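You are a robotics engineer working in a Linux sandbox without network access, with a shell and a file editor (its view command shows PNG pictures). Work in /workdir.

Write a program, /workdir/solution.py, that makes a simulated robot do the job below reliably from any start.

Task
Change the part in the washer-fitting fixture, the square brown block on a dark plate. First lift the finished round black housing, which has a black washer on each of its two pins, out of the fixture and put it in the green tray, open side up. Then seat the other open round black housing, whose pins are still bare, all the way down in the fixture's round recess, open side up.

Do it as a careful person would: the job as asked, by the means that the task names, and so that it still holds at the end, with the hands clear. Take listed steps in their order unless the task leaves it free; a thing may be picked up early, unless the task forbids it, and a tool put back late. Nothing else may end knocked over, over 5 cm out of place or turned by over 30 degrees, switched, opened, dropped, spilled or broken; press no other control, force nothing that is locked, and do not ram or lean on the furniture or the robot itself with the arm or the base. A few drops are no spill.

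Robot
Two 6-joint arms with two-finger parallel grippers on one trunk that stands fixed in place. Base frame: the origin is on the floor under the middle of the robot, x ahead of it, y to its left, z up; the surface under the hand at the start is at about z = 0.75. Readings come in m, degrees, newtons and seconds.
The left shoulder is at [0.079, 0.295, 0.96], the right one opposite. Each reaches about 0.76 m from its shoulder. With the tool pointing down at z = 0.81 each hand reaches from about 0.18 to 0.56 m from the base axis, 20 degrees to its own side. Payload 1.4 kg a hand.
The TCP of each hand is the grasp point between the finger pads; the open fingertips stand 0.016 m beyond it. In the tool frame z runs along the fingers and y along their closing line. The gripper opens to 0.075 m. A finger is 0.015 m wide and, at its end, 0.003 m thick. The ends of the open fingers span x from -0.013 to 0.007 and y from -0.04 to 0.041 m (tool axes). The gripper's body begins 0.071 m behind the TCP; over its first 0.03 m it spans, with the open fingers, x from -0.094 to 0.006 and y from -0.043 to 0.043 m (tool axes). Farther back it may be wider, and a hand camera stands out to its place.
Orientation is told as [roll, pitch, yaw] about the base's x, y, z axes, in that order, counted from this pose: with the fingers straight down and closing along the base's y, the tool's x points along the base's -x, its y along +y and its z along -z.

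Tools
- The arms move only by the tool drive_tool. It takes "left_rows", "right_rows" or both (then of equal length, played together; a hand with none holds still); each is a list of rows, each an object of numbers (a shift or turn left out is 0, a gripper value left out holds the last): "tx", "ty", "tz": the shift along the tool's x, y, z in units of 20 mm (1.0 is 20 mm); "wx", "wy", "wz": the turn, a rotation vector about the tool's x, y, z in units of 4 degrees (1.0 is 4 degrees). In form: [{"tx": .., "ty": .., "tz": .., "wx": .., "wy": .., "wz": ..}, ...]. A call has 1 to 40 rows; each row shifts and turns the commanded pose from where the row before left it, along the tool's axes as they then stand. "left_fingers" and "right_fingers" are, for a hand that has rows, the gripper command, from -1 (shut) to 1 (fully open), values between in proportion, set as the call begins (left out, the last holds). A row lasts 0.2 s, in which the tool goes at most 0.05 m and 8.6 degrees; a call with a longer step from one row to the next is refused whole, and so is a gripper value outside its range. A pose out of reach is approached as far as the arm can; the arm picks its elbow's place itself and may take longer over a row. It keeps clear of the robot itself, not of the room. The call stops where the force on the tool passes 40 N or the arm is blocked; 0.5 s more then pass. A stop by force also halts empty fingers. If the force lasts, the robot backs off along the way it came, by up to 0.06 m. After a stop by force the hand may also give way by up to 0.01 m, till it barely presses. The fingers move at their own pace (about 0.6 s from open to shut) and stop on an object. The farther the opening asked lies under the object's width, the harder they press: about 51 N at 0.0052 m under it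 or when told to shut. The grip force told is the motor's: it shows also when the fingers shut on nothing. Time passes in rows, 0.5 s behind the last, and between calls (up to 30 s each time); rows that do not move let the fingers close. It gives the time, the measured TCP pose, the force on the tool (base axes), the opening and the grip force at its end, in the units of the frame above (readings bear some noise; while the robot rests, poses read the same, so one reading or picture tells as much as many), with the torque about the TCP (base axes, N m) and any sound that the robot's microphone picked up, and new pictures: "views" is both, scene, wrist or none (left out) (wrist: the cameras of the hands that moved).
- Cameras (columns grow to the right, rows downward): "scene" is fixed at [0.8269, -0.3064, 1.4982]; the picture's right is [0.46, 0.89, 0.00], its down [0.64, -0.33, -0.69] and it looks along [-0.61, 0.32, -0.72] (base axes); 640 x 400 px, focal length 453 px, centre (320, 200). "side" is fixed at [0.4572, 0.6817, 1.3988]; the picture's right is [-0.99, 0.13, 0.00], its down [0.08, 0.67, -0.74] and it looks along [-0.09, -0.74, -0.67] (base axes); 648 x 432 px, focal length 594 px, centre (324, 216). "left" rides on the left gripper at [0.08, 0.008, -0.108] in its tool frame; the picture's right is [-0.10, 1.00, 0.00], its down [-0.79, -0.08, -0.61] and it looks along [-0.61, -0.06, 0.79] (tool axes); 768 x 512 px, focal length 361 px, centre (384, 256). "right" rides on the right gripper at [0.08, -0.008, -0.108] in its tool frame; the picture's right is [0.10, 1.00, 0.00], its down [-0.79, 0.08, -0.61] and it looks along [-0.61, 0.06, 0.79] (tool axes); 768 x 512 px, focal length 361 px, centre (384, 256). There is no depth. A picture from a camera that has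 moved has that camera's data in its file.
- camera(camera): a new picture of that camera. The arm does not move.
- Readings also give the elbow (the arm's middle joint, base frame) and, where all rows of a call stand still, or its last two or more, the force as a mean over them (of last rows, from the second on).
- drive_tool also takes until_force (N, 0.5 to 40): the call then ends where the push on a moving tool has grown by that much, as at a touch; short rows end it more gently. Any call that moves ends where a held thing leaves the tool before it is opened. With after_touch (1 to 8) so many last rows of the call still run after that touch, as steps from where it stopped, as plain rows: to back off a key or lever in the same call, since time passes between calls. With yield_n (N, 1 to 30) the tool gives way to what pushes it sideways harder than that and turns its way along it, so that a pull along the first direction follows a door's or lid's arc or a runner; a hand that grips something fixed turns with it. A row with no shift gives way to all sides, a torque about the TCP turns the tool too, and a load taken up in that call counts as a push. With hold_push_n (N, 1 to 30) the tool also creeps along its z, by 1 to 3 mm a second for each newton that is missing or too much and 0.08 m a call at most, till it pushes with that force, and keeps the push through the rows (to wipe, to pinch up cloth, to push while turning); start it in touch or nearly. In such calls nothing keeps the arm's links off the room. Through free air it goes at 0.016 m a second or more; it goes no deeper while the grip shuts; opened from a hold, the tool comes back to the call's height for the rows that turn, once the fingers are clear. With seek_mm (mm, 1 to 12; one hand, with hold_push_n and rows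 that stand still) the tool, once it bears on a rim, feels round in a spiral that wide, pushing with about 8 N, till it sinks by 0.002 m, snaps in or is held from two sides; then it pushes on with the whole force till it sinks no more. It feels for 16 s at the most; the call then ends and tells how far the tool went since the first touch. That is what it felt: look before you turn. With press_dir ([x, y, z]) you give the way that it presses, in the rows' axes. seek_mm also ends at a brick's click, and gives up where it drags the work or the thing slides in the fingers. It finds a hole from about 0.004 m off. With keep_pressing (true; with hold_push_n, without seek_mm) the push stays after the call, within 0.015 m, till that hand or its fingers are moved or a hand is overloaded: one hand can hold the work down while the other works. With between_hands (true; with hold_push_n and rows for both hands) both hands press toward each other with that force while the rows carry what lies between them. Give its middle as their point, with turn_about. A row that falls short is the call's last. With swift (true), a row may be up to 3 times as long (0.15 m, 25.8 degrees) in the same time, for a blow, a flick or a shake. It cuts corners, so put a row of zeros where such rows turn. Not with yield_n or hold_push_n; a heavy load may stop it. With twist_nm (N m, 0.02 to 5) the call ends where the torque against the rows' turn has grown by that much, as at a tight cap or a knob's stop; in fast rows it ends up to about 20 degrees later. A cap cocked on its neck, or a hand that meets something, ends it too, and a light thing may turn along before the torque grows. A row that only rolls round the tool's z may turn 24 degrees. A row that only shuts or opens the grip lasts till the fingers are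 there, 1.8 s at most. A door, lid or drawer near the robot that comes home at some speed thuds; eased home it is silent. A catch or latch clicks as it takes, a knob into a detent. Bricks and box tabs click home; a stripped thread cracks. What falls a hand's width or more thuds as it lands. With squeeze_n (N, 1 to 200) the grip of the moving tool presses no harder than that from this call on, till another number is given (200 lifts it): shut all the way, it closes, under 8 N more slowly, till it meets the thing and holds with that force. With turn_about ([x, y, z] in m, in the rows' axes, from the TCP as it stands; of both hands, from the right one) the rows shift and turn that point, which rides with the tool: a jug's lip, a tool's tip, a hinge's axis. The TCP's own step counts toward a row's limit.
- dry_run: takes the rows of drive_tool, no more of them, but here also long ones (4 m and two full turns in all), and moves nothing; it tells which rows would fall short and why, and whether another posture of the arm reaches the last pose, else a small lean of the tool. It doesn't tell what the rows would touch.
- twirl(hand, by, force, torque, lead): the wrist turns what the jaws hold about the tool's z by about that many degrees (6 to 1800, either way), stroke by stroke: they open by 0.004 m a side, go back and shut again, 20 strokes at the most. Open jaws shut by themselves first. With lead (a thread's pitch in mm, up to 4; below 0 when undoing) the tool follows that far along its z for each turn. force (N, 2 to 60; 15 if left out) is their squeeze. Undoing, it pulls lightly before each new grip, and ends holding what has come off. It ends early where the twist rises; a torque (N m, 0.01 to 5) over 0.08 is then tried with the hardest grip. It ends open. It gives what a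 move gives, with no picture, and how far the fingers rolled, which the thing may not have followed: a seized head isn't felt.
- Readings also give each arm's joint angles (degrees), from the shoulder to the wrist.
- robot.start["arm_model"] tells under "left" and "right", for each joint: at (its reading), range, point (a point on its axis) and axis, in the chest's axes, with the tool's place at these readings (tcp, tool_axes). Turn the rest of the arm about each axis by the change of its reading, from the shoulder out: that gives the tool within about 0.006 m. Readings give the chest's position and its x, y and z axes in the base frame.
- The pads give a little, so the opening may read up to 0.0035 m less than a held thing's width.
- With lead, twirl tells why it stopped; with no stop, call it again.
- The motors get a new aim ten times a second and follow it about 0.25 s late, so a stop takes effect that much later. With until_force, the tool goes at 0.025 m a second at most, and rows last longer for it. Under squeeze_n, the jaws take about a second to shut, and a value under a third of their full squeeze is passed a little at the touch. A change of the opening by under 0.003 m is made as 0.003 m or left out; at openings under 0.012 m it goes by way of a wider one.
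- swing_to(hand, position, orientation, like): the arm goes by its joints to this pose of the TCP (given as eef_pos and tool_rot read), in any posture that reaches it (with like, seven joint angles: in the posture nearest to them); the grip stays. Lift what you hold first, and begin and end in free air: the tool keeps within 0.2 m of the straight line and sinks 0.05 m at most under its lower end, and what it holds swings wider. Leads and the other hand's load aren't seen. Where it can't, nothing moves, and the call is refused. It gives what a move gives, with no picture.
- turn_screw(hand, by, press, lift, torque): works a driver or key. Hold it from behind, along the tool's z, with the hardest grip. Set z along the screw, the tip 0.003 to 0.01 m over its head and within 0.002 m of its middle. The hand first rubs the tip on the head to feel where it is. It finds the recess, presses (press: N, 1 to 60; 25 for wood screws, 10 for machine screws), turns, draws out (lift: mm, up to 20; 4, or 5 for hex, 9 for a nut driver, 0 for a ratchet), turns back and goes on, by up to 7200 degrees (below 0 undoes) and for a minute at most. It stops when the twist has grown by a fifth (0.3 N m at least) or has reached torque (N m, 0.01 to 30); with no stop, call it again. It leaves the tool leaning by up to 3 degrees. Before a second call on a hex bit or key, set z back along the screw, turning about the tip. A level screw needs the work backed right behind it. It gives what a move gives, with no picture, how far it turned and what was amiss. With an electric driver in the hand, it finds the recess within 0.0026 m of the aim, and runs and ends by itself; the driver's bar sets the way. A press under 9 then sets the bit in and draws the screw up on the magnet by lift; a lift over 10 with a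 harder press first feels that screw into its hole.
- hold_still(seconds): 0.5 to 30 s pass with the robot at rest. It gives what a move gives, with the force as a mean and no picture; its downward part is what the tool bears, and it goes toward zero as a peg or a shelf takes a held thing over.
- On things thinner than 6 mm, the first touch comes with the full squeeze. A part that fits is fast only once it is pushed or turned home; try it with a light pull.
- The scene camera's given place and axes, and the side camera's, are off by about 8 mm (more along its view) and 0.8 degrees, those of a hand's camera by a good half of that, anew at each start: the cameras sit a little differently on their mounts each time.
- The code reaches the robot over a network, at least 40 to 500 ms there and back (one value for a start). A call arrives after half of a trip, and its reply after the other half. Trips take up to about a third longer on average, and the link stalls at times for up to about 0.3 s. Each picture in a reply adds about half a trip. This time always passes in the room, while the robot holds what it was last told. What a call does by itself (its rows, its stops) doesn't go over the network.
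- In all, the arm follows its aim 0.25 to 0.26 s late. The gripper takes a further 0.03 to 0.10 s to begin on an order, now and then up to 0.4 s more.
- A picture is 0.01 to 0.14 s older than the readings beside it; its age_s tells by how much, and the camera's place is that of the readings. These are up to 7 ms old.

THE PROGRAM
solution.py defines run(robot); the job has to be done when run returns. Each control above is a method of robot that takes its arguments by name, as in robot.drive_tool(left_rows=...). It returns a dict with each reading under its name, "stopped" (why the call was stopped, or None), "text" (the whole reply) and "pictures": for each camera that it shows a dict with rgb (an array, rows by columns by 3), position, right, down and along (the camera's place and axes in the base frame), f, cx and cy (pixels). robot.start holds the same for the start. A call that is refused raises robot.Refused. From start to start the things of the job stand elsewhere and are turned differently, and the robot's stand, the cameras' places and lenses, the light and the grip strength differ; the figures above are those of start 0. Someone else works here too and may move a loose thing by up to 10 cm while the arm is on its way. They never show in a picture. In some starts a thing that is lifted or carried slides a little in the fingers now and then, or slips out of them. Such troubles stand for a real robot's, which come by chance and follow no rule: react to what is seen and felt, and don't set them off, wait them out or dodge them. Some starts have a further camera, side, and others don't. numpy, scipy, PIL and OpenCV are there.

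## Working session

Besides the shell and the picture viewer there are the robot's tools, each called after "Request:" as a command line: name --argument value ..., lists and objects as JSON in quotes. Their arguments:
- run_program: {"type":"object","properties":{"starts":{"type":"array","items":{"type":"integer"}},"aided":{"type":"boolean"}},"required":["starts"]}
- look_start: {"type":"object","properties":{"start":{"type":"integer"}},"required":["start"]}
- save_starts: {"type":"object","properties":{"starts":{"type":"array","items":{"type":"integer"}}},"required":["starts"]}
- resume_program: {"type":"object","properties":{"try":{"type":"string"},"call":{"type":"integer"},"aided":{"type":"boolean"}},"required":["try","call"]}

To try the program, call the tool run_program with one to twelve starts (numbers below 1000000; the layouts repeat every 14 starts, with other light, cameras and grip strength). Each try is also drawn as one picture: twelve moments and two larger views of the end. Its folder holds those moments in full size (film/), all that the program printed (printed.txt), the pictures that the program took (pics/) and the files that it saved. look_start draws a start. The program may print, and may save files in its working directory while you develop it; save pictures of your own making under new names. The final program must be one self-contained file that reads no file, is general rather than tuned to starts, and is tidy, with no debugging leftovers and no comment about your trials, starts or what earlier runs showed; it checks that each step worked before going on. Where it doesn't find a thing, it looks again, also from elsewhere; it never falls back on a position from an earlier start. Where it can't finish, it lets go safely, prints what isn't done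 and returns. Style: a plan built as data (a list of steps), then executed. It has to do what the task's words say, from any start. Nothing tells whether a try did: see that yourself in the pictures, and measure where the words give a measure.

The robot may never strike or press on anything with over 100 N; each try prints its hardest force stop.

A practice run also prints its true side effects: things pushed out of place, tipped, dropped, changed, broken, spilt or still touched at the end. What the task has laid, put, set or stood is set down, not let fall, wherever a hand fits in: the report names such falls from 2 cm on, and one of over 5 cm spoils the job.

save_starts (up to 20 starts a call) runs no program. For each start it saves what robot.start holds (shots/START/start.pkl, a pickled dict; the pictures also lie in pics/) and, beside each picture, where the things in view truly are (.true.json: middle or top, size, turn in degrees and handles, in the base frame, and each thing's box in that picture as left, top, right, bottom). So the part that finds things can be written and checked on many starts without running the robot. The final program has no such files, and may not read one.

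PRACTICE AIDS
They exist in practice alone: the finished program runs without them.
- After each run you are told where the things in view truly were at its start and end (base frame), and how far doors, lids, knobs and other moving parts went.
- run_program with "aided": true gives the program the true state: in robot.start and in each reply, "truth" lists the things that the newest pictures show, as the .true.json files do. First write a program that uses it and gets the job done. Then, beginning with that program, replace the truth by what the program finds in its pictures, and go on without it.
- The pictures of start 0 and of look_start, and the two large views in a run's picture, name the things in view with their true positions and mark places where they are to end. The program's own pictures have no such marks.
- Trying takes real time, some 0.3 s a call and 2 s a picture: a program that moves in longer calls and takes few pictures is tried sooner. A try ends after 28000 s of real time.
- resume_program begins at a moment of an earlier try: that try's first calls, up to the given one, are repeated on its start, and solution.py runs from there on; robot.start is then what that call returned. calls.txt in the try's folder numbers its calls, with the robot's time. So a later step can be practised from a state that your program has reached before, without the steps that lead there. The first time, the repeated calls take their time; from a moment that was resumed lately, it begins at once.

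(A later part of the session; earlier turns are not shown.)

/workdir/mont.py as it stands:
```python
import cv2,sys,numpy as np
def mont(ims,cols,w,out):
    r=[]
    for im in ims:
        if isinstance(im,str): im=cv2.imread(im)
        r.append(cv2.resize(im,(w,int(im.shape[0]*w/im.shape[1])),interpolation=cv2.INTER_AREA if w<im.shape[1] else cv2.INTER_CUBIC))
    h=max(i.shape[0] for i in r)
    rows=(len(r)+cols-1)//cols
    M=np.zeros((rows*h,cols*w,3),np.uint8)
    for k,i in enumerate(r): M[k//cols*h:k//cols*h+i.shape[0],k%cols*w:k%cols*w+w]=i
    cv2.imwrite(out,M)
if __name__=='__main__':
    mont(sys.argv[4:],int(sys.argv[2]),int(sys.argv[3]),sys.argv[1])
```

```bash
cd /workdir && cat src/vis.py
```

```text
# ---------------------------------------------------------------- what the things look like
# An edge is a row of point, direction and tone. Seen from above, the tone is lower on its left.

GREY, WARMTH = 0, 1


def edges_of(points, directions, tone=GREY):
    return np.column_stack([points, directions, np.full(len(points), tone)])


def flipped(edges):
    return edges * [1, 1, 1, -1, -1, -1, 1]


def placed(edges, pose):
    return np.column_stack([pose(edges[:, :3]), edges[:, 3:6] @ pose.R.T, edges[:, 6]])


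def polyline(corners, step, tone=GREY):
    parts = []
    for a, b in zip(corners, corners[1:]):
        count = max(1, round(np.linalg.norm(b - a) / step))
        points = a + np.outer((np.arange(count) + 0.5) / count, b - a)
        parts.append(edges_of(points, np.tile(unit(b - a), (count, 1)), tone))
    return np.vstack(parts)


def circle(centre, radius, count):
    outward = heading(np.arange(count) * 2 * np.pi / count)
    return edges_of(centre + radius * outward, np.cross(UP, outward))


def bright_bar(a, b, width):
    side = unit(np.cross(UP, b - a)) * width / 2
    return np.vstack([polyline([a + side, b + side], 4 * MM), polyline([b - side, a - side], 4 * MM)])


def rounded_rectangle(length, width, radius, tone):
    inner = np.array([length / 2 - radius, width / 2 - radius, 0])
    corners = [inner * np.sign(heading((quarter + 45) * DEG)) + radius * heading((quarter + angle) * DEG)
               for quarter in (0, 90, 180, 270) for angle in (0, 30, 60, 90)]
    return polyline(corners + corners[:1], 5 * MM, tone)


def prism_outline(base, height, eye):
    """The silhouette of an upright prism as it appears from eye."""
    facing = dot(np.cross(base[:, 3:6], UP), eye - base[:, :3]) > 0
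    parts = [base + np.outer(~facing, [0, 0, height, 0, 0, 0, 0])]
    for i in np.flatnonzero(facing != np.roll(facing, 1)):
        ends = [base[i, :3], base[i, :3] + height * UP]
        parts.append(polyline(ends[::-1] if facing[i] else ends, 7 * MM, base[i, 6]))
    return np.vstack(parts)


def is_dark(red, green, blue):
    return np.maximum(red, green) < 0.5


def is_green(red, green, blue):
    return (green > 1.25 * red) & (blue > red) & (green > blue)


class Housing:
    """A shallow bowl on a round foot. Its frame lies in the middle of the foot's underside."""
    BOSSES = MM * np.array([[-28.9, 20.2, 35, 10], [21.1, 20.8, 35, 9.9], [-28.5, -4.6, 34.4, 7.3],
                            [27.3, 2.3, 39.1, 7.2], [-8.6, 12.9, 34.2, 9.5]])  # middle of the top, radius
    RIBS = [(0, 163.5), (0, 126.4), (1, 62.7), (1, 26.7), (2, -152.7), (2, 171.2), (3, 22.7), (3, -13.1)]
    CLIPS = [149.4, 99.5, 47.7, -100.1]

    def __init__(self):
        parts = [flipped(circle(boss[:3], boss[3], 14)) for boss in self.BOSSES]
        level = 31.6 * MM * UP
        for index, bearing in self.RIBS:
            boss, end = self.BOSSES[index], 55.4 * MM * heading(bearing * DEG) + level
            begin = boss[:3] * [1, 1, 0] + level
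            along = unit(end - begin)
            parts.append(bright_bar(begin + (boss[3] + 2 * MM) * along, end - 4 * MM * along, 1.4 * MM))
        for bearing in self.CLIPS:
            middle, along = 53.5 * MM * heading(bearing * DEG) + level, heading((bearing + 90) * DEG)
            parts.append(bright_bar(middle - 6 * MM * along, middle + 6 * MM * along, 2.4 * MM))
        self.inside = np.vstack(parts)
        self.hull = np.vstack([circle(height * MM * UP, radius * MM, 24)[:, :3]
                               for radius, height in ((40, 0), (56, 16), (62, 25), (62, 36), (30, 50))])

    def rim(self, eye, count=60):
        outer = circle(31.8 * MM * UP, 60.7 * MM, count)
        stands_out = unit(np.cross(outer[:, 3:6], eye - outer[:, :3]))[:, 2] > -0.55
        return np.vstack([outer[stands_out], circle(34.2 * MM * UP, 56.2 * MM, count)])

    def edges(self, eye):
        return np.vstack([self.rim(eye, 90), self.inside])


class Fixture:
    """The brown block on its plate. Its frame lies on the bench under the middle of the recess."""
    SEAT, TOP = 25 * MM, 37 * MM
    AIM, PLAY = 1.2 * MM, 3.5 * MM  # how far from the middle a housing may be to go in, and to count as in
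    CLOSE_FIT = 0.6  # the share of its edges that has to show beside a housing

    def __init__(self):
        corners = [[80.7, -72.5], [80.6, 79.6], [-76, 72.8], [-74.2, -86.9], [19, -86.9]]
        self.plate = polyline(MM * np.c_[corners, np.full(5, 3.2)], 5 * MM)
        self.block = placed(rounded_rectangle(97.1 * MM, 92.9 * MM, 8.2 * MM, WARMTH),
                            Pose(MM * np.array([2.7, -2.1, 5.3]), rot(2 * DEG * UP)))

    def edges(self, eye):
        points = self.plate[:, :3]
        sight = points + np.multiply.outer(np.linspace(0, self.TOP / eye[2], 8), eye - points)
        in_view = np.abs(sight[..., :2]).max(axis=2).min(axis=0) > 52 * MM
        return np.vstack([self.plate[in_view], flipped(prism_outline(self.block, 32.1 * MM, eye))])


class Tray:
    """The green tray. Its frame lies on the bench under its middle."""
    SEAT, TOP = 4 * MM, 40 * MM
    AIM, PLAY = 4 * MM, 25 * MM
    CLOSE_FIT = 0.43

    def __init__(self):
        self.base = placed(rounded_rectangle(159.3 * MM, 159.3 * MM, 9.4 * MM, WARMTH), Pose(3.5 * MM * UP))
        self.rim = placed(rounded_rectangle(154.2 * MM, 154.2 * MM, 8.1 * MM, GREY), Pose(38.5 * MM * UP))

    def edges(self, eye):
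        return np.vstack([prism_outline(self.base, 33 * MM, eye), self.rim])

    def gap_to_wall(self, point):
        return np.linalg.norm(self.base[:, :2] - point[:2], axis=1).min()


HOUSING, FIXTURE, TRAY = Housing(), Fixture(), Tray()

FINGER = MM * np.array([[-35.6, 0, -27.1], [-27.8, 0, -14.8], [-14.7, 0, 5.3], [-5, 0, 15.3], [0, 0, 16.3],
                        [6.5, 0, 16], [6.5, 2.7, 16], [6.5, 4.6, 5.7], [6.5, 8.1, -11.7],
                        [6.5, 21.5, -43.8], [6.5, 24.4, -55.7]])
PALM = MM * np.array([[7, -75, -53], [7, 75, -53], [7, 75, -110], [7, -75, -110]])


def finger_outlines(opening):
    one = FINGER + [0, opening / 2, 0]
    return one[::-1], one * [1, -1, 1]


# ---------------------------------------------------------------- pictures

GOOD_FIT = 0.58  # the share of a thing's edges that a picture has to show


def doubt(sideways, height, tilt, yaw):
    """How far off a pose may be, from mm and degrees."""
    return np.array([sideways * MM, sideways * MM, height * MM, tilt * DEG, tilt * DEG, yaw * DEG])


def stated_camera(shot):
    axes = np.transpose([shot["right"], shot["down"], shot["along"]])
    return Pose(shot["position"], Rotation.from_matrix(axes).as_matrix())


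class Picture:
    """A picture with its camera's pose, to which edge models are fitted."""
    SECTORS = 12

    def __init__(self, shot, camera=None):
        self.rgb = np.asarray(shot["rgb"], np.float32)
        self.camera = camera or stated_camera(shot)
        self.focal, self.centre = shot["f"], np.array([shot["cx"], shot["cy"]]) - 0.5
        self.clear = np.zeros(self.rgb.shape[:2], np.uint8)
        self.clear[3:-3, 3:-3] = 1
        red, green, blue = cv2.split(cv2.GaussianBlur(self.rgb, (0, 0), 0.8))
        warmth = np.log((red + 15) / np.sqrt((green + 15) * (blue + 15)))
        tones = 7 * np.sqrt((red + green + blue) / 3 + 8), 30 * cv2.GaussianBlur(warmth, (0, 0), 0.7)
        self.slopes = [np.dstack([cv2.Sobel(tone, -1, 1, 0), cv2.Sobel(tone, -1, 0, 1)]) / 8 for tone in tones]
        self.distances = np.array([self.edge_distances(slope) for slope in self.slopes])

    def edge_distances(self, slope):
        """For each direction of the gradient, how far each pixel is from such an edge."""
        across, down = cv2.split((slope * 100).astype(np.int16))
        rows, columns = np.nonzero(cv2.Canny(across, down, 100, 190, L2gradient=True))
        sector = np.arctan2(down[rows, columns], across[rows, columns]) * self.SECTORS / (2 * np.pi)
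        blank = np.ones((self.SECTORS, *across.shape), np.uint8)
        for nearest in (np.floor(sector), np.ceil(sector)):
            blank[nearest.astype(int) % self.SECTORS, rows, columns] = 0
        return [cv2.distanceTransform(each, cv2.DIST_L2, 3) for each in blank]

    def project(self, points):
        local = (points - self.camera.p) @ self.camera.R
        return self.focal * local[..., :2] / np.maximum(local[..., 2:], 5 * MM) + self.centre

    def without(self, *bodies):
        """The same picture with the convex hulls of these sets of points left out."""
        other = copy.copy(self)
        other.clear = self.clear.copy()
        for points in bodies:
            outline = cv2.convexHull(np.round(self.project(points)).astype(np.int32))
            cv2.fillConvexPoly(other.clear, outline, 0)
            cv2.polylines(other.clear, [outline], True, 0, 7)
        return other

    def spots(self, has_colour):
        """Places on the bench over which the picture mostly has a colour, taken relative to the bench's own."""
        x, y = np.meshgrid(np.arange(0.14, 0.72, 5 * MM), np.arange(-0.58, 0.58, 5 * MM))
        places = np.dstack([x, y, np.full_like(x, BENCH)])
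        pixels = self.project(places + 30 * MM * UP).astype(np.float32)
        seen = cv2.remap(self.clear, pixels, None, cv2.INTER_NEAREST) > 0
        if not seen.any():
            return
        view = cv2.remap(self.rgb, pixels, None, cv2.INTER_LINEAR) + 5
        bench = np.median(view[seen & (view[..., 0] >= np.median(view[seen, 0]))], axis=0)
        coloured = (has_colour(*cv2.split(view / bench)) & seen).astype(float)
        merit = ndimage.gaussian_filter(coloured, 7, mode="constant")
        merit[ndimage.uniform_filter(coloured, 17, mode="constant") < 0.65] = 0
        while merit.any():
            place = places.reshape(-1, 3)[merit.argmax()]
            merit[np.linalg.norm(places - place, axis=2) < 45 * MM] = 0
            yield place

    def at_height(self, pose, height):
        """Slides a pose along the line of sight to a height."""
        ray = pose.p - self.camera.p
        return pose.shifted(ray * (height - pose.p[2]) / ray[2])

    def eye(self, pose):
        return pose.inverse()(self.camera.p)

    def trace(self, points, directions):
        """Edges as pixels, with their normals and whether they are in plain view."""
        pixels = self.project(points)
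        along = unit(self.project(points + MM * directions) - pixels)
        index = np.clip(np.round(pixels), 0, np.array(self.clear.shape[::-1]) - 1).astype(int)
        return pixels, along[..., ::-1] * [-1, 1], index, self.clear[index[..., 1], index[..., 0]] > 0

    def agreement(self, edges, places, axes, reach, least_seen=0.6):
        """For many poses at once, the share of the edges that the picture shows within reach pixels."""
        turned = np.swapaxes(axes, 1, 2)
        _, normals, index, seen = self.trace(edges[:, :3] @ turned + places[:, None], edges[:, 3:6] @ turned)
        sector = np.round(np.arctan2(normals[..., 1], normals[..., 0]) * self.SECTORS / (2 * np.pi)).astype(int)
        away = self.distances[edges[:, 6].astype(int), sector % self.SECTORS, index[..., 1], index[..., 0]]
        hits = np.maximum(0, 1 - (np.minimum(away, reach) / reach) ** 2) * seen
        return hits.sum(axis=1) / np.maximum(seen.sum(axis=1), least_seen * len(edges))

    def score(self, model, pose, least_seen=0.6, reach=2.5):
        """The share of a model's edges that are there; neither its lengthwise nor its crosswise ones may lack."""
        edges = model(self.eye(pose))
        lengthwise = np.abs(edges[:, 3]) > np.abs(edges[:, 4])
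        return min(weight * self.agreement(some, pose.p[None], pose.R[None], reach, least_seen)[0]
                   for weight, some in ((1, edges), (2, edges[lengthwise]), (2, edges[~lengthwise])))

    def search(self, model, guess, spread, keep=4):
        """The best few poses round a guess, by ever finer random search."""
        edges = model(self.eye(guess))
        middle = edges[:, :3].mean(axis=0)
        pixel = np.linalg.norm(guess(middle) - self.camera.p) / self.focal
        lever = np.repeat([1, np.linalg.norm(edges[:, :3] - middle, axis=1).mean()], 3)
        chance = np.random.default_rng(0)
        moves = chance.normal(size=(2500, 6)) * spread
        moves[0] = 0
        for reach in np.geomspace(np.clip(4 * MM / pixel, 4, 12), 2.5, 6):
            axes = rot(moves[:, 3:]) @ guess.R
            places = guess(middle) + moves[:, :3] - axes @ middle
            merit = self.agreement(edges, places, axes, reach) - 0.004 * np.sum((moves / spread) ** 2, axis=1)
            best = []
            while len(best) < 24:
                best.append(np.argmax(merit))
                merit[np.linalg.norm((moves - moves[best[-1]]) * lever, axis=1) < reach * pixel] -= 1
            scatter = chance.normal(size=(40, 24, 6)) * np.minimum(0.6 * spread, 0.7 * reach * pixel / lever)
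            scatter[0] = 0
            moves = (moves[best] + scatter).reshape(-1, 6)
        return [Pose(places[i], axes[i]) for i in best[:keep]]

    def refine(self, model, pose, guess, spread):
        """Draws a pose onto the nearest edges, held loosely to the guess."""
        for reach in (5, 4, 3, 2, 2, 2):
            edges = model(self.eye(pose))
            middle = edges[:, :3].mean(axis=0)
            points, pivot = pose(edges[:, :3]), pose(middle)
            pixels, normals, _, seen = self.trace(points, edges[:, 3:6] @ pose.R.T)
            gaps, trust = self.nearest_edges(pixels, normals, edges[:, 6].astype(int), reach)
            motions = [*np.eye(3), *(np.cross(axis, points - pivot) for axis in np.eye(3))]
            rates = np.stack([dot(self.project(points + 1e-5 * m) - pixels, normals) * 1e5 for m in motions], axis=1)
            pull = np.r_[guess(middle) - pivot, rotvec(guess.R @ pose.R.T)] / spread ** 2
            move = np.zeros(6)
            for _ in range(4):
                weights = seen * trust / (1 + ((gaps - rates @ move) / (0.3 * reach)) ** 2) / (0.5 * reach) ** 2
                move = np.linalg.solve((rates.T * weights) @ rates + np.diag(spread ** -2),
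                                       (rates.T * weights) @ gaps + pull)
            axes = rot(move[3:]) @ pose.R
            pose = Pose(pivot + move[:3] - axes @ middle, axes)
        return pose

    def nearest_edges(self, pixels, normals, tones, reach):
        """How far along each normal the best edge lies, and how clear it is."""
        offsets = np.arange(-reach - 0.25, reach + 0.3, 0.25)
        where = (pixels[:, None] + normals[:, None] * offsets[:, None]).astype(np.float32)
        slopes = np.array([cv2.remap(slope, where, None, cv2.INTER_CUBIC) for slope in self.slopes])
        rise = dot(slopes[tones, np.arange(len(tones))], normals[:, None])
        inner = rise[:, 1:-1]
        peaks = (inner > 1) & (inner >= rise[:, :-2]) & (inner >= rise[:, 2:])
        merit = peaks * np.sqrt(np.abs(inner)) * np.exp(-(offsets[1:-1] / reach) ** 2)
        return offsets[1:-1][merit.argmax(axis=1)], np.minimum(merit.max(axis=1) / 1.5, 1)

    def fit(self, model, guess, spread, least_seen=0.6):
        poses = [self.refine(model, pose, guess, spread) for pose in self.search(model, guess, spread)]
        reach = max(2.5, 1.6 * MM * self.focal / distance(self.camera, guess))
        return best_of(Sighting(self.score(model, pose, least_seen, reach), pose) for pose in poses)

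    def fit_housing(self, guess, spread):
        """Fits the rim, finds how the bosses and ribs are turned, then fits all of it."""
        round_spread, full_spread = np.r_[spread[:5], 1e-4], np.r_[spread[:5], 0.2]
        poses = [self.refine(HOUSING.edges, guess, guess, full_spread)]
        for pose in self.search(HOUSING.rim, guess, round_spread, keep=6):
            pose = self.refine(HOUSING.rim, pose, guess, round_spread)
            spins = rot(np.outer(np.arange(0, 360, 1.5) * DEG, UP))
            merit = self.agreement(HOUSING.inside, np.tile(pose.p, (len(spins), 1)), pose.R @ spins, 3.0)
            spin = Pose(R=spins[np.argmax(merit)])
            poses.append(self.refine(HOUSING.edges, pose @ spin, guess @ spin, full_spread))
        return best_of(Sighting(self.score(HOUSING.edges, pose), pose) for pose in poses)


Sighting = namedtuple("Sighting", "score pose")


def best_of(sightings):
    return max(sightings, key=lambda each: each.score, default=Sighting(0.0, None))
```

```bash
cd /workdir && cat src/arm.py; cat mk.sh; cat lg.sh; cat sf.py
```

```text
# ---------------------------------------------------------------- the arms

ROW_KEYS = ("tx", "ty", "tz", "wx", "wy", "wz")
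WIDE_OPEN = 75 * MM
FRICTION = DEG * np.array([0.19, 0.64, 0.38, 0.3, 0.25, 0.2])  # how far each joint trails its command
MOST_SAG = 1.2 * DEG
JOINT_ERRORS = DEG * np.array([0.01, 1.5, 2, 3, 3, 1])  # how far a joint may stand off its reading
TRAVEL_HEIGHT = BENCH + 0.13  # an empty hand passes over the work here


class Trouble(Exception):
    """A step didn't work out."""


def wrapped(angle):
    return (angle + np.pi) % (2 * np.pi) - np.pi


class Arm:
    """One arm and its camera. Its joints truly stand off their readings by errors that its pictures tell."""

    def __init__(self, robot, side, readings):
        self.robot, self.side, self.readings = robot, side, readings
        self.chain = Chain(robot.start, side)
        self.errors, self.error_doubt = np.zeros(6), np.diag(JOINT_ERRORS ** 2)
        self.aim, self.aim_is_known = self.read_pose(), True
        self.shot = robot.start["pictures"][side]
        self.stated_mount = self.aim.inverse() @ stated_camera(self.shot)
        self.mount, self.mount_score = self.stated_mount, GOOD_FIT
        shoulder = self.chain.point[0]
        outward = np.sign(shoulder[1]) * 10 * DEG
        self.parking = Pose(np.r_[shoulder[:2], BENCH + 0.22] + 0.22 * heading(outward), tool_axes(outward, -10 * DEG))

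    def reading(self, name):
        return self.readings[f"{self.side}_{name}"]

    def read_pose(self):
        turn = Rotation.from_euler("xyz", self.reading("tool_rot"), degrees=True).as_matrix()
        return Pose(self.reading("eef_pos"), turn @ FINGERS_DOWN)

    def joints(self):
        return self.chain.joints(self.read_pose())[0] + self.errors

    def pose(self):
        return self.chain.tool_at(self.joints())

    def room(self, poses):
        """How far the nearest joint is from its end at each pose; below 0 it is out of reach."""
        joints = self.chain.joints(*poses) - self.errors
        return np.minimum(joints - self.chain.low, self.chain.high - joints).min(axis=1)

    def bearing(self, place):
        x, y, _ = place - self.chain.point[0]
        return np.arctan2(y, x)

    def way(self, begin, end, step, turn_step):
        """Poses along an arc round the shoulder; a level load stays level on it."""
        def numbers(pose):
            bearing, upright = self.bearing(pose.p), pose.R @ FINGERS_DOWN
            yaw = Pose(R=upright).yaw()
            return np.r_[bearing, np.linalg.norm((pose.p - foot)[:2]), pose.p[2],
                         wrapped(yaw - bearing), rotvec(rot(-yaw * UP) @ upright)]
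        foot = self.chain.point[0] * [1, 1, 0]
        a, b = numbers(begin), numbers(end)
        change = b - a
        length = np.linalg.norm(change[:3] * [max(a[1], b[1]), 1, 1])
        turn = np.linalg.norm(np.r_[change[0] + change[3], change[4:]])
        count = int(max(length / step, turn / turn_step)) + 1
        return [Pose(foot + n[1] * heading(n[0]) + n[2] * UP, rot((n[0] + n[3]) * UP) @ rot(n[4:]) @ FINGERS_DOWN)
                for n in np.linspace(a, b, count + 1)[1:]]

    def drive(self, poses, opening=None):
        """Plays commanded poses; the fingers start for an opening at the same time."""
        fingers = {} if opening is None else {f"{self.side}_fingers": 2 * opening / WIDE_OPEN - 1}
        poses = self.way(self.aim, poses[0], 45 * MM, 8 * DEG) + poses[1:]
        for first in range(0, len(poses), 40):
            aims = [self.aim] + poses[first:first + 40]
            steps = [a.inverse() @ b for a, b in zip(aims, aims[1:])]
            rows = [dict(zip(ROW_KEYS, np.r_[each.p / (20 * MM), rotvec(each.R) / (4 * DEG)].tolist()))
                    for each in steps]
            reply = self.robot.drive_tool(**{f"{self.side}_rows": rows}, **fingers)
            self.readings.update(reply)
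            self.aim, self.shot = aims[-1], None
            LOG.append(('aim', self.side, self.aim.p, self.aim.R, len(self.robot.log) - 1))  # DEV
            if reply["stopped"] or "out of reach" in reply["text"]:
                self.aim, self.aim_is_known = self.read_pose(), False
                raise Trouble(f"the {self.side} arm stopped short ({reply['stopped'] or 'out of reach'})")

    def move(self, goal, step=7 * MM, opening=None, most_sag=MOST_SAG):
        """Goes to a pose. Each joint's command leads by what its friction and the load hold it back."""
        way = self.way(self.pose(), goal, step, min(6 * DEG, step / 0.2))
        path = self.chain.joints(self.pose(), *way) - self.errors
        lead = np.clip(self.chain.joints(self.aim)[0] - path[0], -FRICTION - most_sag, FRICTION + most_sag)
        aims = []
        for before, after in zip(path, path[1:]):
            needed = np.where(after > before, np.maximum(lead, FRICTION), np.minimum(lead, -FRICTION))
            lead += np.minimum(np.abs(after - before) / (0.2 * DEG), 1) * (needed - lead)
            aims.append(self.chain.tool_at(after + lead))
        self.drive(aims, opening)

    def settle(self, goal, tolerance, step=7 * MM):
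        for _ in range(3):
            self.move(goal, step)
            if distance(goal, self.pose()) < tolerance:
                return

    def travel(self, goal, opening=None):
        """Takes the empty hand up and over the work to a pose in free air."""
        lacking = TRAVEL_HEIGHT - self.pose().p[2]
        if lacking > 15 * MM:
            self.move(self.pose().shifted(lacking * UP), 15 * MM)
        self.move(goal, 25 * MM, opening, most_sag=0)
        if not self.aim_is_known:
            missed_by = self.joints() - self.chain.joints(goal)[0]
            self.aim, self.aim_is_known = self.chain.tool_at(self.chain.joints(self.aim)[0] + missed_by), True
            self.move(goal, 15 * MM)

    def relax(self):
        self.drive([self.read_pose()] * 2)

    def set_fingers(self, opening):
        self.drive([self.aim] * 4, opening)

    def holds(self):
        return 1 * MM < self.reading("grip_width") < 10 * MM

    def hand_outlines(self):
        return [self.pose()(each) for each in (PALM, *finger_outlines(self.reading("grip_width")))]

    def whole_picture(self):
        self.shot = self.shot or self.robot.camera(camera=self.side)["pictures"][self.side]
        return Picture(self.shot, self.pose() @ self.mount)

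    def picture(self):
        return self.whole_picture().without(*self.hand_outlines())

    def calibrate(self):
        """Finds where the camera sits on the hand, from the outline of the open fingers."""
        picture = self.whole_picture()
        edges = np.vstack([polyline(each, 2.5 * MM) for each in finger_outlines(self.reading("grip_width"))])
        stated = picture.camera @ self.stated_mount.inverse()
        score, tool = picture.fit(lambda eye: edges, stated, doubt(5, 5, 0.5, 0.5))
        dbg('calibrate %.2f' % score, (stated.inverse() @ tool).p / MM, rotvec(stated.R.T @ tool.R) / DEG)  # DEV
        if score > self.mount_score:
            self.mount, self.mount_score = tool.inverse() @ picture.camera, score

    def learn_from(self, seen, height):
        """Updates the joint errors from a thing known to stand level at a height; gives its corrected pose."""
        from_tool = self.pose().inverse() @ seen

        def misfit(joints):
            pose = self.chain.tool_at(joints) @ from_tool
            return np.r_[(pose.p[2] - height) / (2 * MM), pose.R[:2, 2] / (0.4 * DEG)]

        now = misfit(self.joints())
        rates = np.transpose([(misfit(self.joints() + 1e-5 * each) - now) * 1e5 for each in np.eye(6)])
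        weights = np.linalg.inv(rates @ self.error_doubt @ rates.T + np.eye(3))
        if now @ weights @ now < 50:
            gain = self.error_doubt @ rates.T @ weights
            self.errors = self.errors - gain @ now
            self.error_doubt = self.error_doubt - gain @ rates @ self.error_doubt + np.diag(0.08 * JOINT_ERRORS) ** 2
        dbg('   learn', now, 'chi %.1f' % (now @ weights @ now), self.errors / DEG, misfit(self.joints()))  # DEV
        return self.pose() @ from_tool

    def look_at(self, place, height=0.13):
        """Holds the open hand over a place, so that the fingers don't hide it from the camera."""
        bearing = self.bearing(place)
        views = [Pose(place + height * UP + 0.2 * pitch * heading(bearing), tool_axes(bearing, pitch))
                 for pitch in DEG * np.array([-10, -20, 0, -30, 10, -40, 20])]
        view = views[np.argmax(np.minimum(self.room(views), 10 * DEG))]
        self.travel(view, WIDE_OPEN)
        if self.reading("grip_width") < WIDE_OPEN - 0.5 * MM:
            self.set_fingers(WIDE_OPEN)
        self.calibrate()

    def is_parked(self):
        return distance(self.pose(), self.parking) < 40 * MM

    def park(self):
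        if not self.is_parked():
            self.travel(self.parking)
#!/bin/bash
cd /workdir
if [ "$1" = final ]; then cat src/kin.py src/vis.py src/arm.py src/job.py | grep -v '# DEV$' > solution.py
else cat src/kin.py src/vis.py src/arm.py src/job.py src/dev.py $1 > solution.py; fi
python3 -c "import ast;ast.parse(open('solution.py').read())" && wc -l solution.py
#!/bin/bash
sed -e 's/finished housing/FH/;s/bare housing/BH/;s/green tray/tray/;s/  */ /g;s/\[ /[/g;s/ \]/]/g' runs/$1/dbg.txt | cut -c1-150
# sf.py run cols size idx...  : draws the program's own fits
from dv import *
import sys
ims=[]
for a in sys.argv[3:]:
    if '_' in a: L=LL(a); N=pickle.load(open(f'runs/{a}/notes.pkl','rb')); continue
    i=int(a); F={n[5]:n for n in N if n[0]=='fit' and n[4]==i and n[5]!='guess'}; P=L[i][1]['pictures']
    if not F: ims.append(cv2.resize((255*(list(P.values())[0]['rgb'][...,::-1]/255.)**0.6).astype(np.uint8),(int(sys.argv[2]),)*2)); continue
    pic=Picture(P[list(F.values())[0][1]],Pose())
    ims.append(draw(pic,[({'h':HOUSING,'g':TRAY,'f':FIXTURE}[k].edges,Pose(n[2],n[3])) for k,n in F.items()],int(sys.argv[2]),txt=a+' '+' '.join('%.2f'%n[6] for n in F.values())))
mont(ims,int(sys.argv[1]),int(sys.argv[2]),'v/a.png')
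```

```bash
cd /workdir && ./lg.sh 017_start210 | sed -n '150,700p' | grep -v "^ #\|^see BH\|calibr" | cut -c1-120 | head -150; python3 sf.py 3 520 017_start210 61 73 83 90 69 35
```

```text
find fixture 0.77 [512.5 91. 750.] tilt 2.9
see fixture 0.43 [27.8 -23. 2.] tilt 0.1 REL [-31.3 25.4 56.5] 1.0 
find fixture 0.88 [512.4 91.2 750.] tilt 3.0
find fixture 0.58 [511.9 114.7 750.] tilt 7.1
TROUBLE the BH doesn't go down into the fixture
see fixture 0.68 [28.1 -21.2 3.8] tilt 3.4 REL [-160.8 221.8 20.6] 3.0 
 learn [1.9 0.7 8.5] chi 40.1 [0. 0.1 -0.5 -3.1 1.9 -2.9] [0.6 1. 4.5]
-- choose_grip
GRIP r 58.0 z 34.0 phi 97 lean 24.0 pitch -4.0 room 15 43
-- reach
-- take
-- lift
-- carry
-- lower
see fixture 0.68 [-2.8 -6.6 1.1] tilt 0.2 REL [1.4 7. 59.3] 0.4 
see fixture 0.69 [1.2 0.3 -0.2] tilt 0.2 REL [-0.9 1.4 41.6] 0.2 
see fixture 0.38 [0.3 -0.7 -4.] tilt 0.4 REL [-4.8 0.6 34.6] 1.9 
see fixture 0.48 [0.7 0.1 -2.2] tilt 0.5 REL [-5.4 1.2 65.3] 1.3 
find fixture 0.80 [512.4 91.1 750.] tilt 3.0
see fixture 0.74 [23.9 -17.5 0.] tilt 0.4 REL [-26.7 20.9 58.9] 1.7 
see fixture 0.71 [2.1 -3.8 -0.3] tilt 0.3 REL [-5.3 4.4 39.3] 0.5 
see fixture 0.71 [-1. 0.6 -0.5] tilt 0.3 REL [-2.6 0.5 38.7] 0.3 
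see fixture 0.70 [0.2 0. -0.2] tilt 0.3 REL [-2. 0.3 40.4] 0.3 
see fixture 0.75 [-0.3 -0.3 -1.6] tilt 0.2 REL [-4.3 -0.1 32.6] 1.1 
see fixture 0.57 [1.4 2.1 -2.4] tilt 0.3 REL [-6.9 -0.8 65.3] 1.2 
find fixture 0.78 [512.3 91.2 750.] tilt 3.0
find fixture 0.79 [512.4 90.9 750.] tilt 2.7
TROUBLE the BH doesn't go down into the fixture
see fixture 0.76 [27.8 -13.6 0.8] tilt 2.0 REL [-168.7 219.7 17.4] 2.8 
 learn [0.4 1.2 4.9] chi 13.9 [0. 0.1 -0.5 -2.9 2.8 -3.1] [0.1 0.8 2.7]
-- choose_grip
GRIP r 58.0 z 34.0 phi -50 lean 24.0 pitch -28.0 room 11 43
-- reach
-- take
-- lift
-- carry
-- lower
see fixture 0.84 [5.2 -4.9 1.5] tilt 1.4 REL [-9.6 6.2 56.6] 2.2 
see fixture 0.88 [1. -0.2 3.1] tilt 1.2 REL [-6.3 3.6 36.] 0.9 
see fixture 0.89 [0.3 -0. 2.7] tilt 1.1 REL [-5.4 2.9 39.4] 1.0 
see fixture 0.88 [0.4 0.4 2.6] tilt 1.1 REL [-5.4 2.9 39.6] 1.0 
see fixture 0.88 [0.1 0.6 2.3] tilt 1.1 REL [-5.5 3. 39.5] 1.0 
see fixture 0.89 [-0.1 0.3 1.8] tilt 1.0 REL [-5.4 2.9 38.5] 1.7 
see fixture 0.79 [-0.1 -2. 1.8] tilt 1.5 REL [-6.9 3.8 59.9] 2.0 
see fixture 0.89 [0.5 1.7 1.9] tilt 1.2 REL [-5.5 0.6 39.7] 0.4 
see fixture 0.90 [0.4 0.8 2.8] tilt 1.0 REL [-5.3 1. 39.2] 0.7 
see fixture 0.92 [0.5 -0.1 2.2] tilt 1.1 REL [-5.3 1. 39.7] 0.9 
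see fixture 0.91 [0.2 0.7 2.] tilt 0.9 REL [-5.4 1.2 39.5] 0.8 
see fixture 0.92 [0.3 0.2 1.6] tilt 1.1 REL [-5.2 1.3 38.5] 2.2 
see fixture 0.79 [-1. -2.6 2.2] tilt 1.6 REL [-5.1 4.6 60.5] 2.0 
see fixture 0.90 [0.1 1.1 1.7] tilt 1.1 REL [-3. 1. 40.9] 0.2 
see fixture 0.92 [0.2 0.4 2.1] tilt 1.0 REL [-2.4 0.2 40.5] 0.3 
see fixture 0.90 [0.5 0.3 1.9] tilt 1.1 REL [-2.3 0.1 41.1] 0.4 
see fixture 0.91 [-0. 0.3 1.7] tilt 1.1 REL [-2.3 -0.2 41.2] 0.3 
see fixture 0.88 [-0.4 -0.2 1.7] tilt 1.1 REL [-1.6 -0.7 38.5] 2.7 
see fixture 0.89 [0.2 -0.2 1.3] tilt 1.1 REL [-1. -0.9 38.] 2.4 
see fixture 0.91 [0.1 -0. 1.] tilt 1.1 REL [-0.9 -1.1 38.3] 2.5 
see fixture 0.92 [-0.1 0. 0.4] tilt 1.2 REL [-0.6 -1.6 38.5] 2.4 
see fixture 0.70 [1.3 -3.6 0.7] tilt 1.3 REL [-5.8 -1.3 58.5] 1.5 
see fixture 0.85 [-0.9 1.4 0.9] tilt 1.1 REL [1.6 0.2 42.7] 0.6 
see fixture 0.90 [-1. 0.4 1.3] tilt 1.2 REL [0.9 0.2 42.] 0.5 
see fixture 0.89 [0.3 0.9 1.4] tilt 1.1 REL [-2.3 1.6 41.6] 0.2 
see fixture 0.91 [-0.1 -0. 1.4] tilt 1.1 REL [-0.4 0.4 41.4] 0.0 
see fixture 0.87 [-0.1 0.4 0.8] tilt 1.2 REL [7.1 -0. 40.7] 2.7 
TROUBLE the BH doesn't go down into the fixture
-- choose_grip
GRIP r 58.0 z 34.0 phi 97 lean 24.0 pitch -4.0 room 15 47
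-- reach
-- take
-- lift
-- carry
-- lower
see fixture 0.68 [-8.5 -2.3 -1.7] tilt 0.2 REL [2.6 1.8 61.7] 1.2 
see fixture 0.73 [0.1 -1. -2.9] tilt 0.1 REL [-2.2 2.8 39.1] 0.6 
see fixture 0.74 [-0.2 -0.4 -3.3] tilt 0.1 REL [-3.3 1.3 39.] 0.5 
see fixture 0.70 [0.1 -0.5 -3.2] tilt 0.2 REL [-2.6 1.7 40.2] 0.4 
see fixture 0.69 [0. 0.7 -2.9] tilt 0.3 REL [-2. 0.1 39.3] 0.6 
see fixture 0.60 [-0.2 0.7 -4.2] tilt 0.1 REL [-4. 0.4 32.3] 1.3 
see fixture 0.69 [0.8 2.3 -1.7] tilt 0.3 REL [-5. 1.5 66.2] 0.7 
see fixture 0.73 [-0.9 -2.1 -3.3] tilt 0.2 REL [-2.4 3.3 40.1] 0.5 
see fixture 0.73 [0. -0.3 -3.4] tilt 0.0 REL [-4.1 2.2 38.4] 0.4 
see fixture 0.69 [0.6 1.1 -3.1] tilt 0.4 REL [-1. 1.3 40.5] 0.2 
see fixture 0.72 [-0.1 -0.8 -4.7] tilt 0.1 REL [1.2 -2. 34.9] 1.0 
see fixture 0.64 [0.3 1.8 -4.5] tilt 0.2 REL [4.8 -7.5 33.7] 2.7 
see fixture 0.67 [0.5 0.7 -0.9] tilt 0.2 REL [4.5 -5.1 65.3] 1.9 
see fixture 0.70 [-0.1 -0.9 -2.9] tilt 0.1 REL [-1.2 2.6 41.9] 0.3 
see fixture 0.70 [-1.1 -1.8 -3.3] tilt 0.2 REL [-0.3 2.7 41.6] 0.2 
see fixture 0.71 [0.8 0.6 -3.5] tilt 0.1 REL [-4. 0.3 40.3] 0.5 
see fixture 0.74 [-0.8 0.7 -3.5] tilt 0.2 REL [-8.6 1.6 36.] 1.7 
see fixture 0.34 [-0.3 -1.3 -3.8] tilt 0.2 REL [-4.3 1.5 31.4] 1.6 
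see fixture 0.70 [-0.3 -0.1 -1.8] tilt 0.1 REL [-6.2 1.6 64.9] 1.5 
see fixture 0.73 [0.1 -1.5 -2.9] tilt 0.0 REL [-4.6 3.7 39.4] 1.0 
see fixture 0.72 [0.1 -0.5 -3.8] tilt 0.2 REL [-2.1 0.9 41.] 0.2 
see fixture 0.67 [0.4 1.4 -3.6] tilt 0.1 REL [-2.2 -3.6 32.9] 0.9 
TROUBLE the BH doesn't go down into the fixture
-- choose_grip
GRIP r 58.0 z 34.0 phi -50 lean 24.0 pitch -28.0 room 12 52
-- reach
-- take
-- lift
-- carry
-- lower
see fixture 0.79 [9.1 0.4 1.6] tilt 1.3 REL [-14. 0.7 56.3] 2.1 
see fixture 0.90 [0.8 2. 1.7] tilt 1.1 REL [-7.5 2.7 38.8] 1.0 
see fixture 0.91 [0.1 0.3 2.] tilt 1.0 REL [-6.9 2.8 38.8] 1.6 
see fixture 0.91 [-1.3 -1.5 2.1] tilt 1.0 REL [-5.7 5.4 34.7] 1.6 
see fixture 0.88 [-0.2 -0.9 2.8] tilt 1.1 REL [-5.7 4.8 37.8] 1.3 
see fixture 0.92 [0.1 0.8 1.9] tilt 1.0 REL [-6.1 4.9 29.2] 1.9 
see fixture 0.77 [0.7 0.4 1.4] tilt 1.4 REL [-8.5 3. 62.2] 2.3 
see fixture 0.90 [0.1 -0.3 2.6] tilt 1.1 REL [-6.7 3.7 37.2] 1.5 
see fixture 0.89 [0.5 0.8 2.5] tilt 1.1 REL [-6.2 4.7 38.8] 1.2 
see fixture 0.90 [-0.2 0. 2.3] tilt 1.1 REL [-6.1 4.6 38.8] 1.5 
see fixture 0.86 [-0.3 -0.7 3.] tilt 1.1 REL [-6. 4.2 38.2] 1.4 
see fixture 0.92 [-0.3 1.6 2.8] tilt 0.9 REL [-5.5 5.1 28.4] 1.8 
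see fixture 0.79 [1.7 0.3 1.5] tilt 1.6 REL [-8.2 3.7 62.2] 2.7 
see fixture 0.93 [-0.8 -0.8 2.2] tilt 1.2 REL [-5.8 4.7 34.8] 1.3 
see fixture 0.93 [-0.4 -0.5 2.3] tilt 1.1 REL [-5.9 4.7 37.2] 1.0 
see fixture 0.93 [-0.1 -0.3 2.5] tilt 1.1 REL [-5.8 4.5 36.8] 1.1 
see fixture 0.90 [-0.4 -1.2 2.3] tilt 1.1 REL [-5.9 4.8 38.3] 1.3 
see fixture 0.92 [0. 1. 2.1] tilt 0.9 REL [-5.7 5.3 28.8] 1.9 
see fixture 0.75 [-0.6 2.8 2.2] tilt 0.7 REL [-4.3 -0.2 63.3] 1.1 
see fixture 0.92 [0.6 -0.5 2.6] tilt 1.0 REL [-4. 2.8 39.9] 1.0 
see fixture 0.92 [0.5 -0.5 1.7] tilt 1.0 REL [-3.6 2.3 40.8] 0.5 
see fixture 0.91 [0.2 0.5 2.] tilt 1.1 REL [-3.2 1.4 40.9] 0.5 
see fixture 0.91 [0.3 -0.2 1.7] tilt 1.0 REL [-3. 1.4 40.5] 0.5 
see fixture 0.86 [0. -0.2 1.1] tilt 1.0 REL [-2.4 1.3 38.5] 3.1 
see fixture 0.89 [0.1 -0.4 0.8] tilt 1.1 REL [-2. 0.8 37.9] 3.0 
see fixture 0.92 [0.2 -0. 0.2] tilt 0.9 REL [-1.9 0.9 38.2] 2.8 
see fixture 0.91 [0.2 0. 0.1] tilt 0.8 REL [-1.9 0.8 38.1] 2.8 
TROUBLE the BH doesn't go down into the fixture
-- choose_grip
GRIP r 58.0 z 34.0 phi 97 lean 24.0 pitch -4.0 room 16 43
-- reach
```

View /workdir/v/a.png

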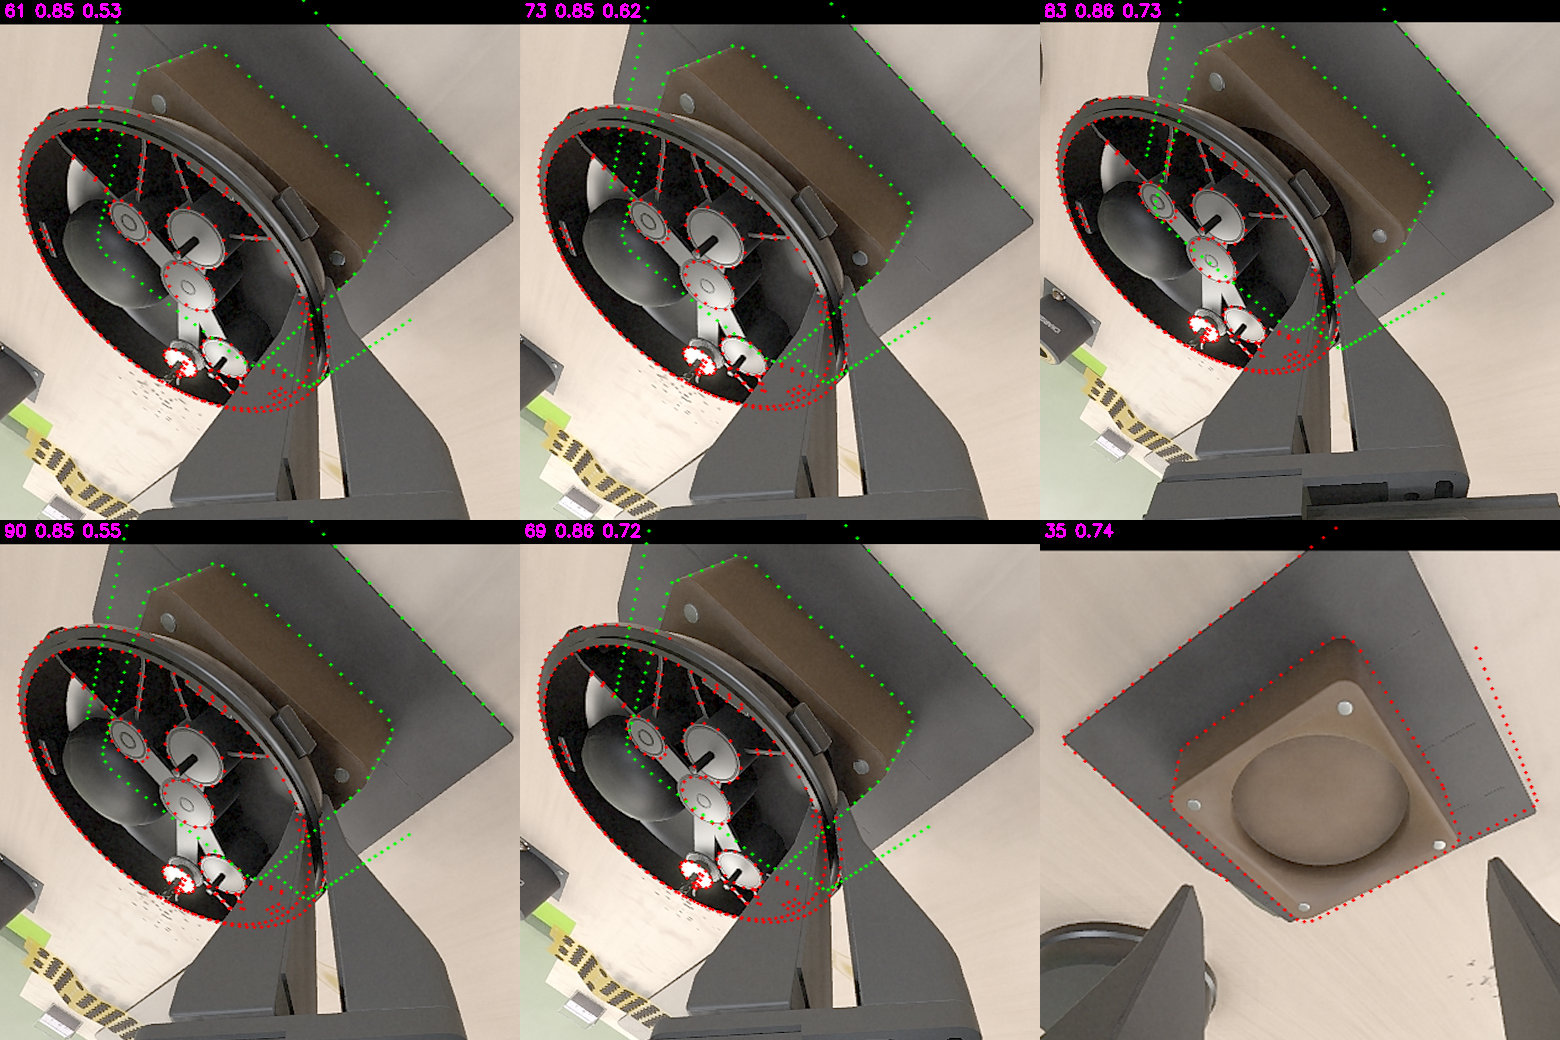

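```bash
cd /workdir && cat dv.py | head -60; cat src/dev.py; grep -h "fixture under it" runs/01[67]*/dbg.txt | awk '$4>0.58' | sed 's/  */ /g' | head -40
```

```text
import pickle,time,json
exec(open('src/kin.py').read()); exec(open('src/vis.py').read())
from mont import mont
np.set_printoptions(precision=1,suppress=True,linewidth=200)
def LL(n): return pickle.load(open(f'runs/{n}/log.pkl','rb'))
def tool(r,h): return Pose(r[h+'_eef_pos'],Rotation.from_euler('xyz',r[h+'_tool_rot'],degrees=True).as_matrix()@FINGERS_DOWN)
def tpose(T,name):
    for t in T:
        if t['name']==name and ('centre' in t or name=='brown nest'):
            if name=='brown nest': return Pose([*t['top'][:2],0.75],rot(UP*t['yaw']*DEG))
            return Pose([*t['centre'][:2],t['foot_top_z'][0]],rot(UP*t['yaw']*DEG))
def draw(pic,items,size=500,pad=15,txt=''):
    pts=[pic.project(p(m(pic.eye(p))[:,:3])) for m,p in items]; a=np.vstack(pts)
    lo=np.clip(a.min(0)-pad,-20,800); w=min(np.max(a.max(0)+pad-lo),800); k=size/w
    im=cv2.warpAffine(pic.rgb[...,::-1].copy(),np.array([[k,0,-k*lo[0]],[0,k,-k*lo[1]]]),(size,size),flags=cv2.INTER_CUBIC)
    im=(255*(np.clip(im,0,255)/255)**0.55).astype(np.uint8)
    for q,c in zip(pts,[(0,0,255),(0,255,0),(255,0,0),(0,255,255)]):
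        for u in (q-lo)*k: cv2.circle(im,(int(u[0]*8),int(u[1]*8)),9,c,-1,cv2.LINE_AA,3)
    cv2.putText(im,txt,(4,16),0,0.55,(255,0,255),2)
    return im
def wrist_pics(run):
    L=LL(run); M={}; out={}
    for h in ('left','right'):
        best=[]
        for tag,r in L:
            if h not in r.get('pictures',{}) or h+'_eef_pos' not in r or r[h+'_grip_width']<0.074 or len(best)>3: continue
            pic=Picture(r['pictures'][h]); E=np.vstack([polyline(o,2.5*MM) for o in finger_outlines(r[h+'_grip_width'])])
            s,P=pic.fit(lambda e:E,tool(r,h),doubt(5,5,.5,.5)); best.append((s,P.inverse()@pic.camera))
        M[h]=max(best,key=lambda b:b[0])[1]
    def get(i,h=None):
        r=L[i][1]; h=h or [k for k in r['pictures'] if k in M][0]; pic=Picture(r['pictures'][h]); T=pic.camera@M[h].inverse()
        pic=pic.without(T(PALM),*[T(o) for o in finger_outlines(r[h+'_grip_width'])])
        return pic,r,T
    return get
def rect(pic,P,z,half=0.11,n=660):
    g=(np.arange(n)-n/2+.5)*2*half/n; X,Y=np.meshgrid(g,-g)
    uv=pic.project(P(np.stack([X,Y,X*0+z],-1))).astype(np.float32)
    im=(255*(np.clip(cv2.remap(pic.rgb[...,::-1].copy(),uv,None,cv2.INTER_CUBIC),0,255)/255)**0.6).astype(np.uint8)
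    for k in range(30,n,60): im[k,::4]=(255,0,0); im[::4,k]=(255,0,0)
    return im


import pickle
np.set_printoptions(precision=1,suppress=True,linewidth=200)
LOG = []
class Spy:
    def __init__(s, robot):
        s.r = robot; s.start = robot.start; s.Refused = robot.Refused; s.log = [("start", robot.start)]; s.T = {}; s.keep(robot.start)
    def keep(s, rep):
        s.T.update({t['name']: t for t in rep.get('truth', []) if not (t['name']=='pass tray' and 'top' in t)})
    def camera(s, **kw):
        rep = s.r.camera(**kw); s.keep(rep)
        s.log.append(('cam', {**{k: v for k, v in s.log[-1][1].items() if k != 'pictures'}, **rep})); return rep
    def dry_run(s, **kw): return s.r.dry_run(**kw)
    def drive_tool(s, **kw):
        rep = s.r.drive_tool(**kw); s.keep(rep); s.log.append(('drive', rep)); h = 'left' if 'left_rows' in kw else 'right'
        dbg('  #%d' % (len(s.log)-1), h[0], 't', rep['t'], np.array(rep[h+'_eef_pos'])*1000, rep[h+'_tool_rot'], 'F', rep[h + "_force"], 'w', rep[h+'_grip_width'], rep[h+'_grasp_force'], rep['stopped'] or '', *[l for l in rep['text'].split('\n') if not l.startswith(('left_','right_','chest','t:')) and 'allow a turn' not in l])
        return rep
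    def save(s):
        pickle.dump(s.log, open("log.pkl", "wb")); pickle.dump(LOG, open("notes.pkl", "wb"))
def dbg(*a):
    print(*a, file=open('dbg.txt', 'a'))

def show_grip(t):
    o=unit(t.p*[1,1,0]); y=t.R[:,1]*np.sign(t.R[:,1]@o)
    return 'r %.1f z %.1f phi %.0f lean %.1f pitch %.1f'%(1000*np.hypot(*t.p[:2]),1000*t.p[2],np.arctan2(t.p[1],t.p[0])/DEG,-np.arcsin(y[2])/DEG,np.arctan2(t.R[2,0],-t.R[2,2])/DEG)
def true_of(tr):
    T=tr.arm.robot.T
    try:
        h=T['empty round housing' if tr.housing.name[0]=='b' else 'fully fitted round housing']; g=T['brown nest']['top'] if tr.holder.name[0]=='f' else T['pass tray']['centre']
        return 'TRUE %.0f %.0f low %.0f tilt %d'%(1000*(h['centre'][0]-g[0]),1000*(h['centre'][1]-g[1]),1000*h['foot_top_z'][0]-750,h['tilt'])
    except KeyError: return ''
def note(arm,kind,pose,score):
    c=(arm.pose()@arm.mount).inverse()@pose
    LOG.append(('fit',arm.side,c.p,c.R,max(i for i,(t,r) in enumerate(arm.robot.log) if arm.side in (r.get('pictures') or {})),kind,score))
_run = run
def run(robot):
    e = Spy(robot)
    try: _run(e)
    finally: e.save()
fixture under it 0.93 [506.8 -25. 749.6] yaw 1.6
fixture under it 0.97 [538.2 17. 750.1] yaw 2.0
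fixture under it 0.95 [495.9 -90.1 750.3] yaw 0.2
fixture under it 0.99 [524.6 3.3 751.7] yaw 1.3
fixture under it 0.97 [527.5 13.6 753.2] yaw 1.6
fixture under it 0.83 [520.5 -37. 754.9] yaw 0.3
fixture under it 0.95 [529.7 21.8 757.1] yaw 1.1
fixture under it 0.98 [530.8 33.1 747.2] yaw 0.5
fixture under it 0.99 [520.5 -34.1 752.5] yaw 1.3
fixture under it 0.94 [579.5 21.8 754.2] yaw 1.4
fixture under it 0.98 [474.1 79.4 749.6] yaw 1.1
fixture under it 0.99 [525.9 -41.9 754.2] yaw 0.6
fixture under it 0.99 [524.5 56.9 752.7] yaw 1.4
fixture under it 0.84 [519.7 20.3 752.5] yaw 1.2
fixture under it 0.87 [510.2 99.4 744. ] yaw 179.5
fixture under it 0.99 [566.3 79.4 746.6] yaw 1.6
```

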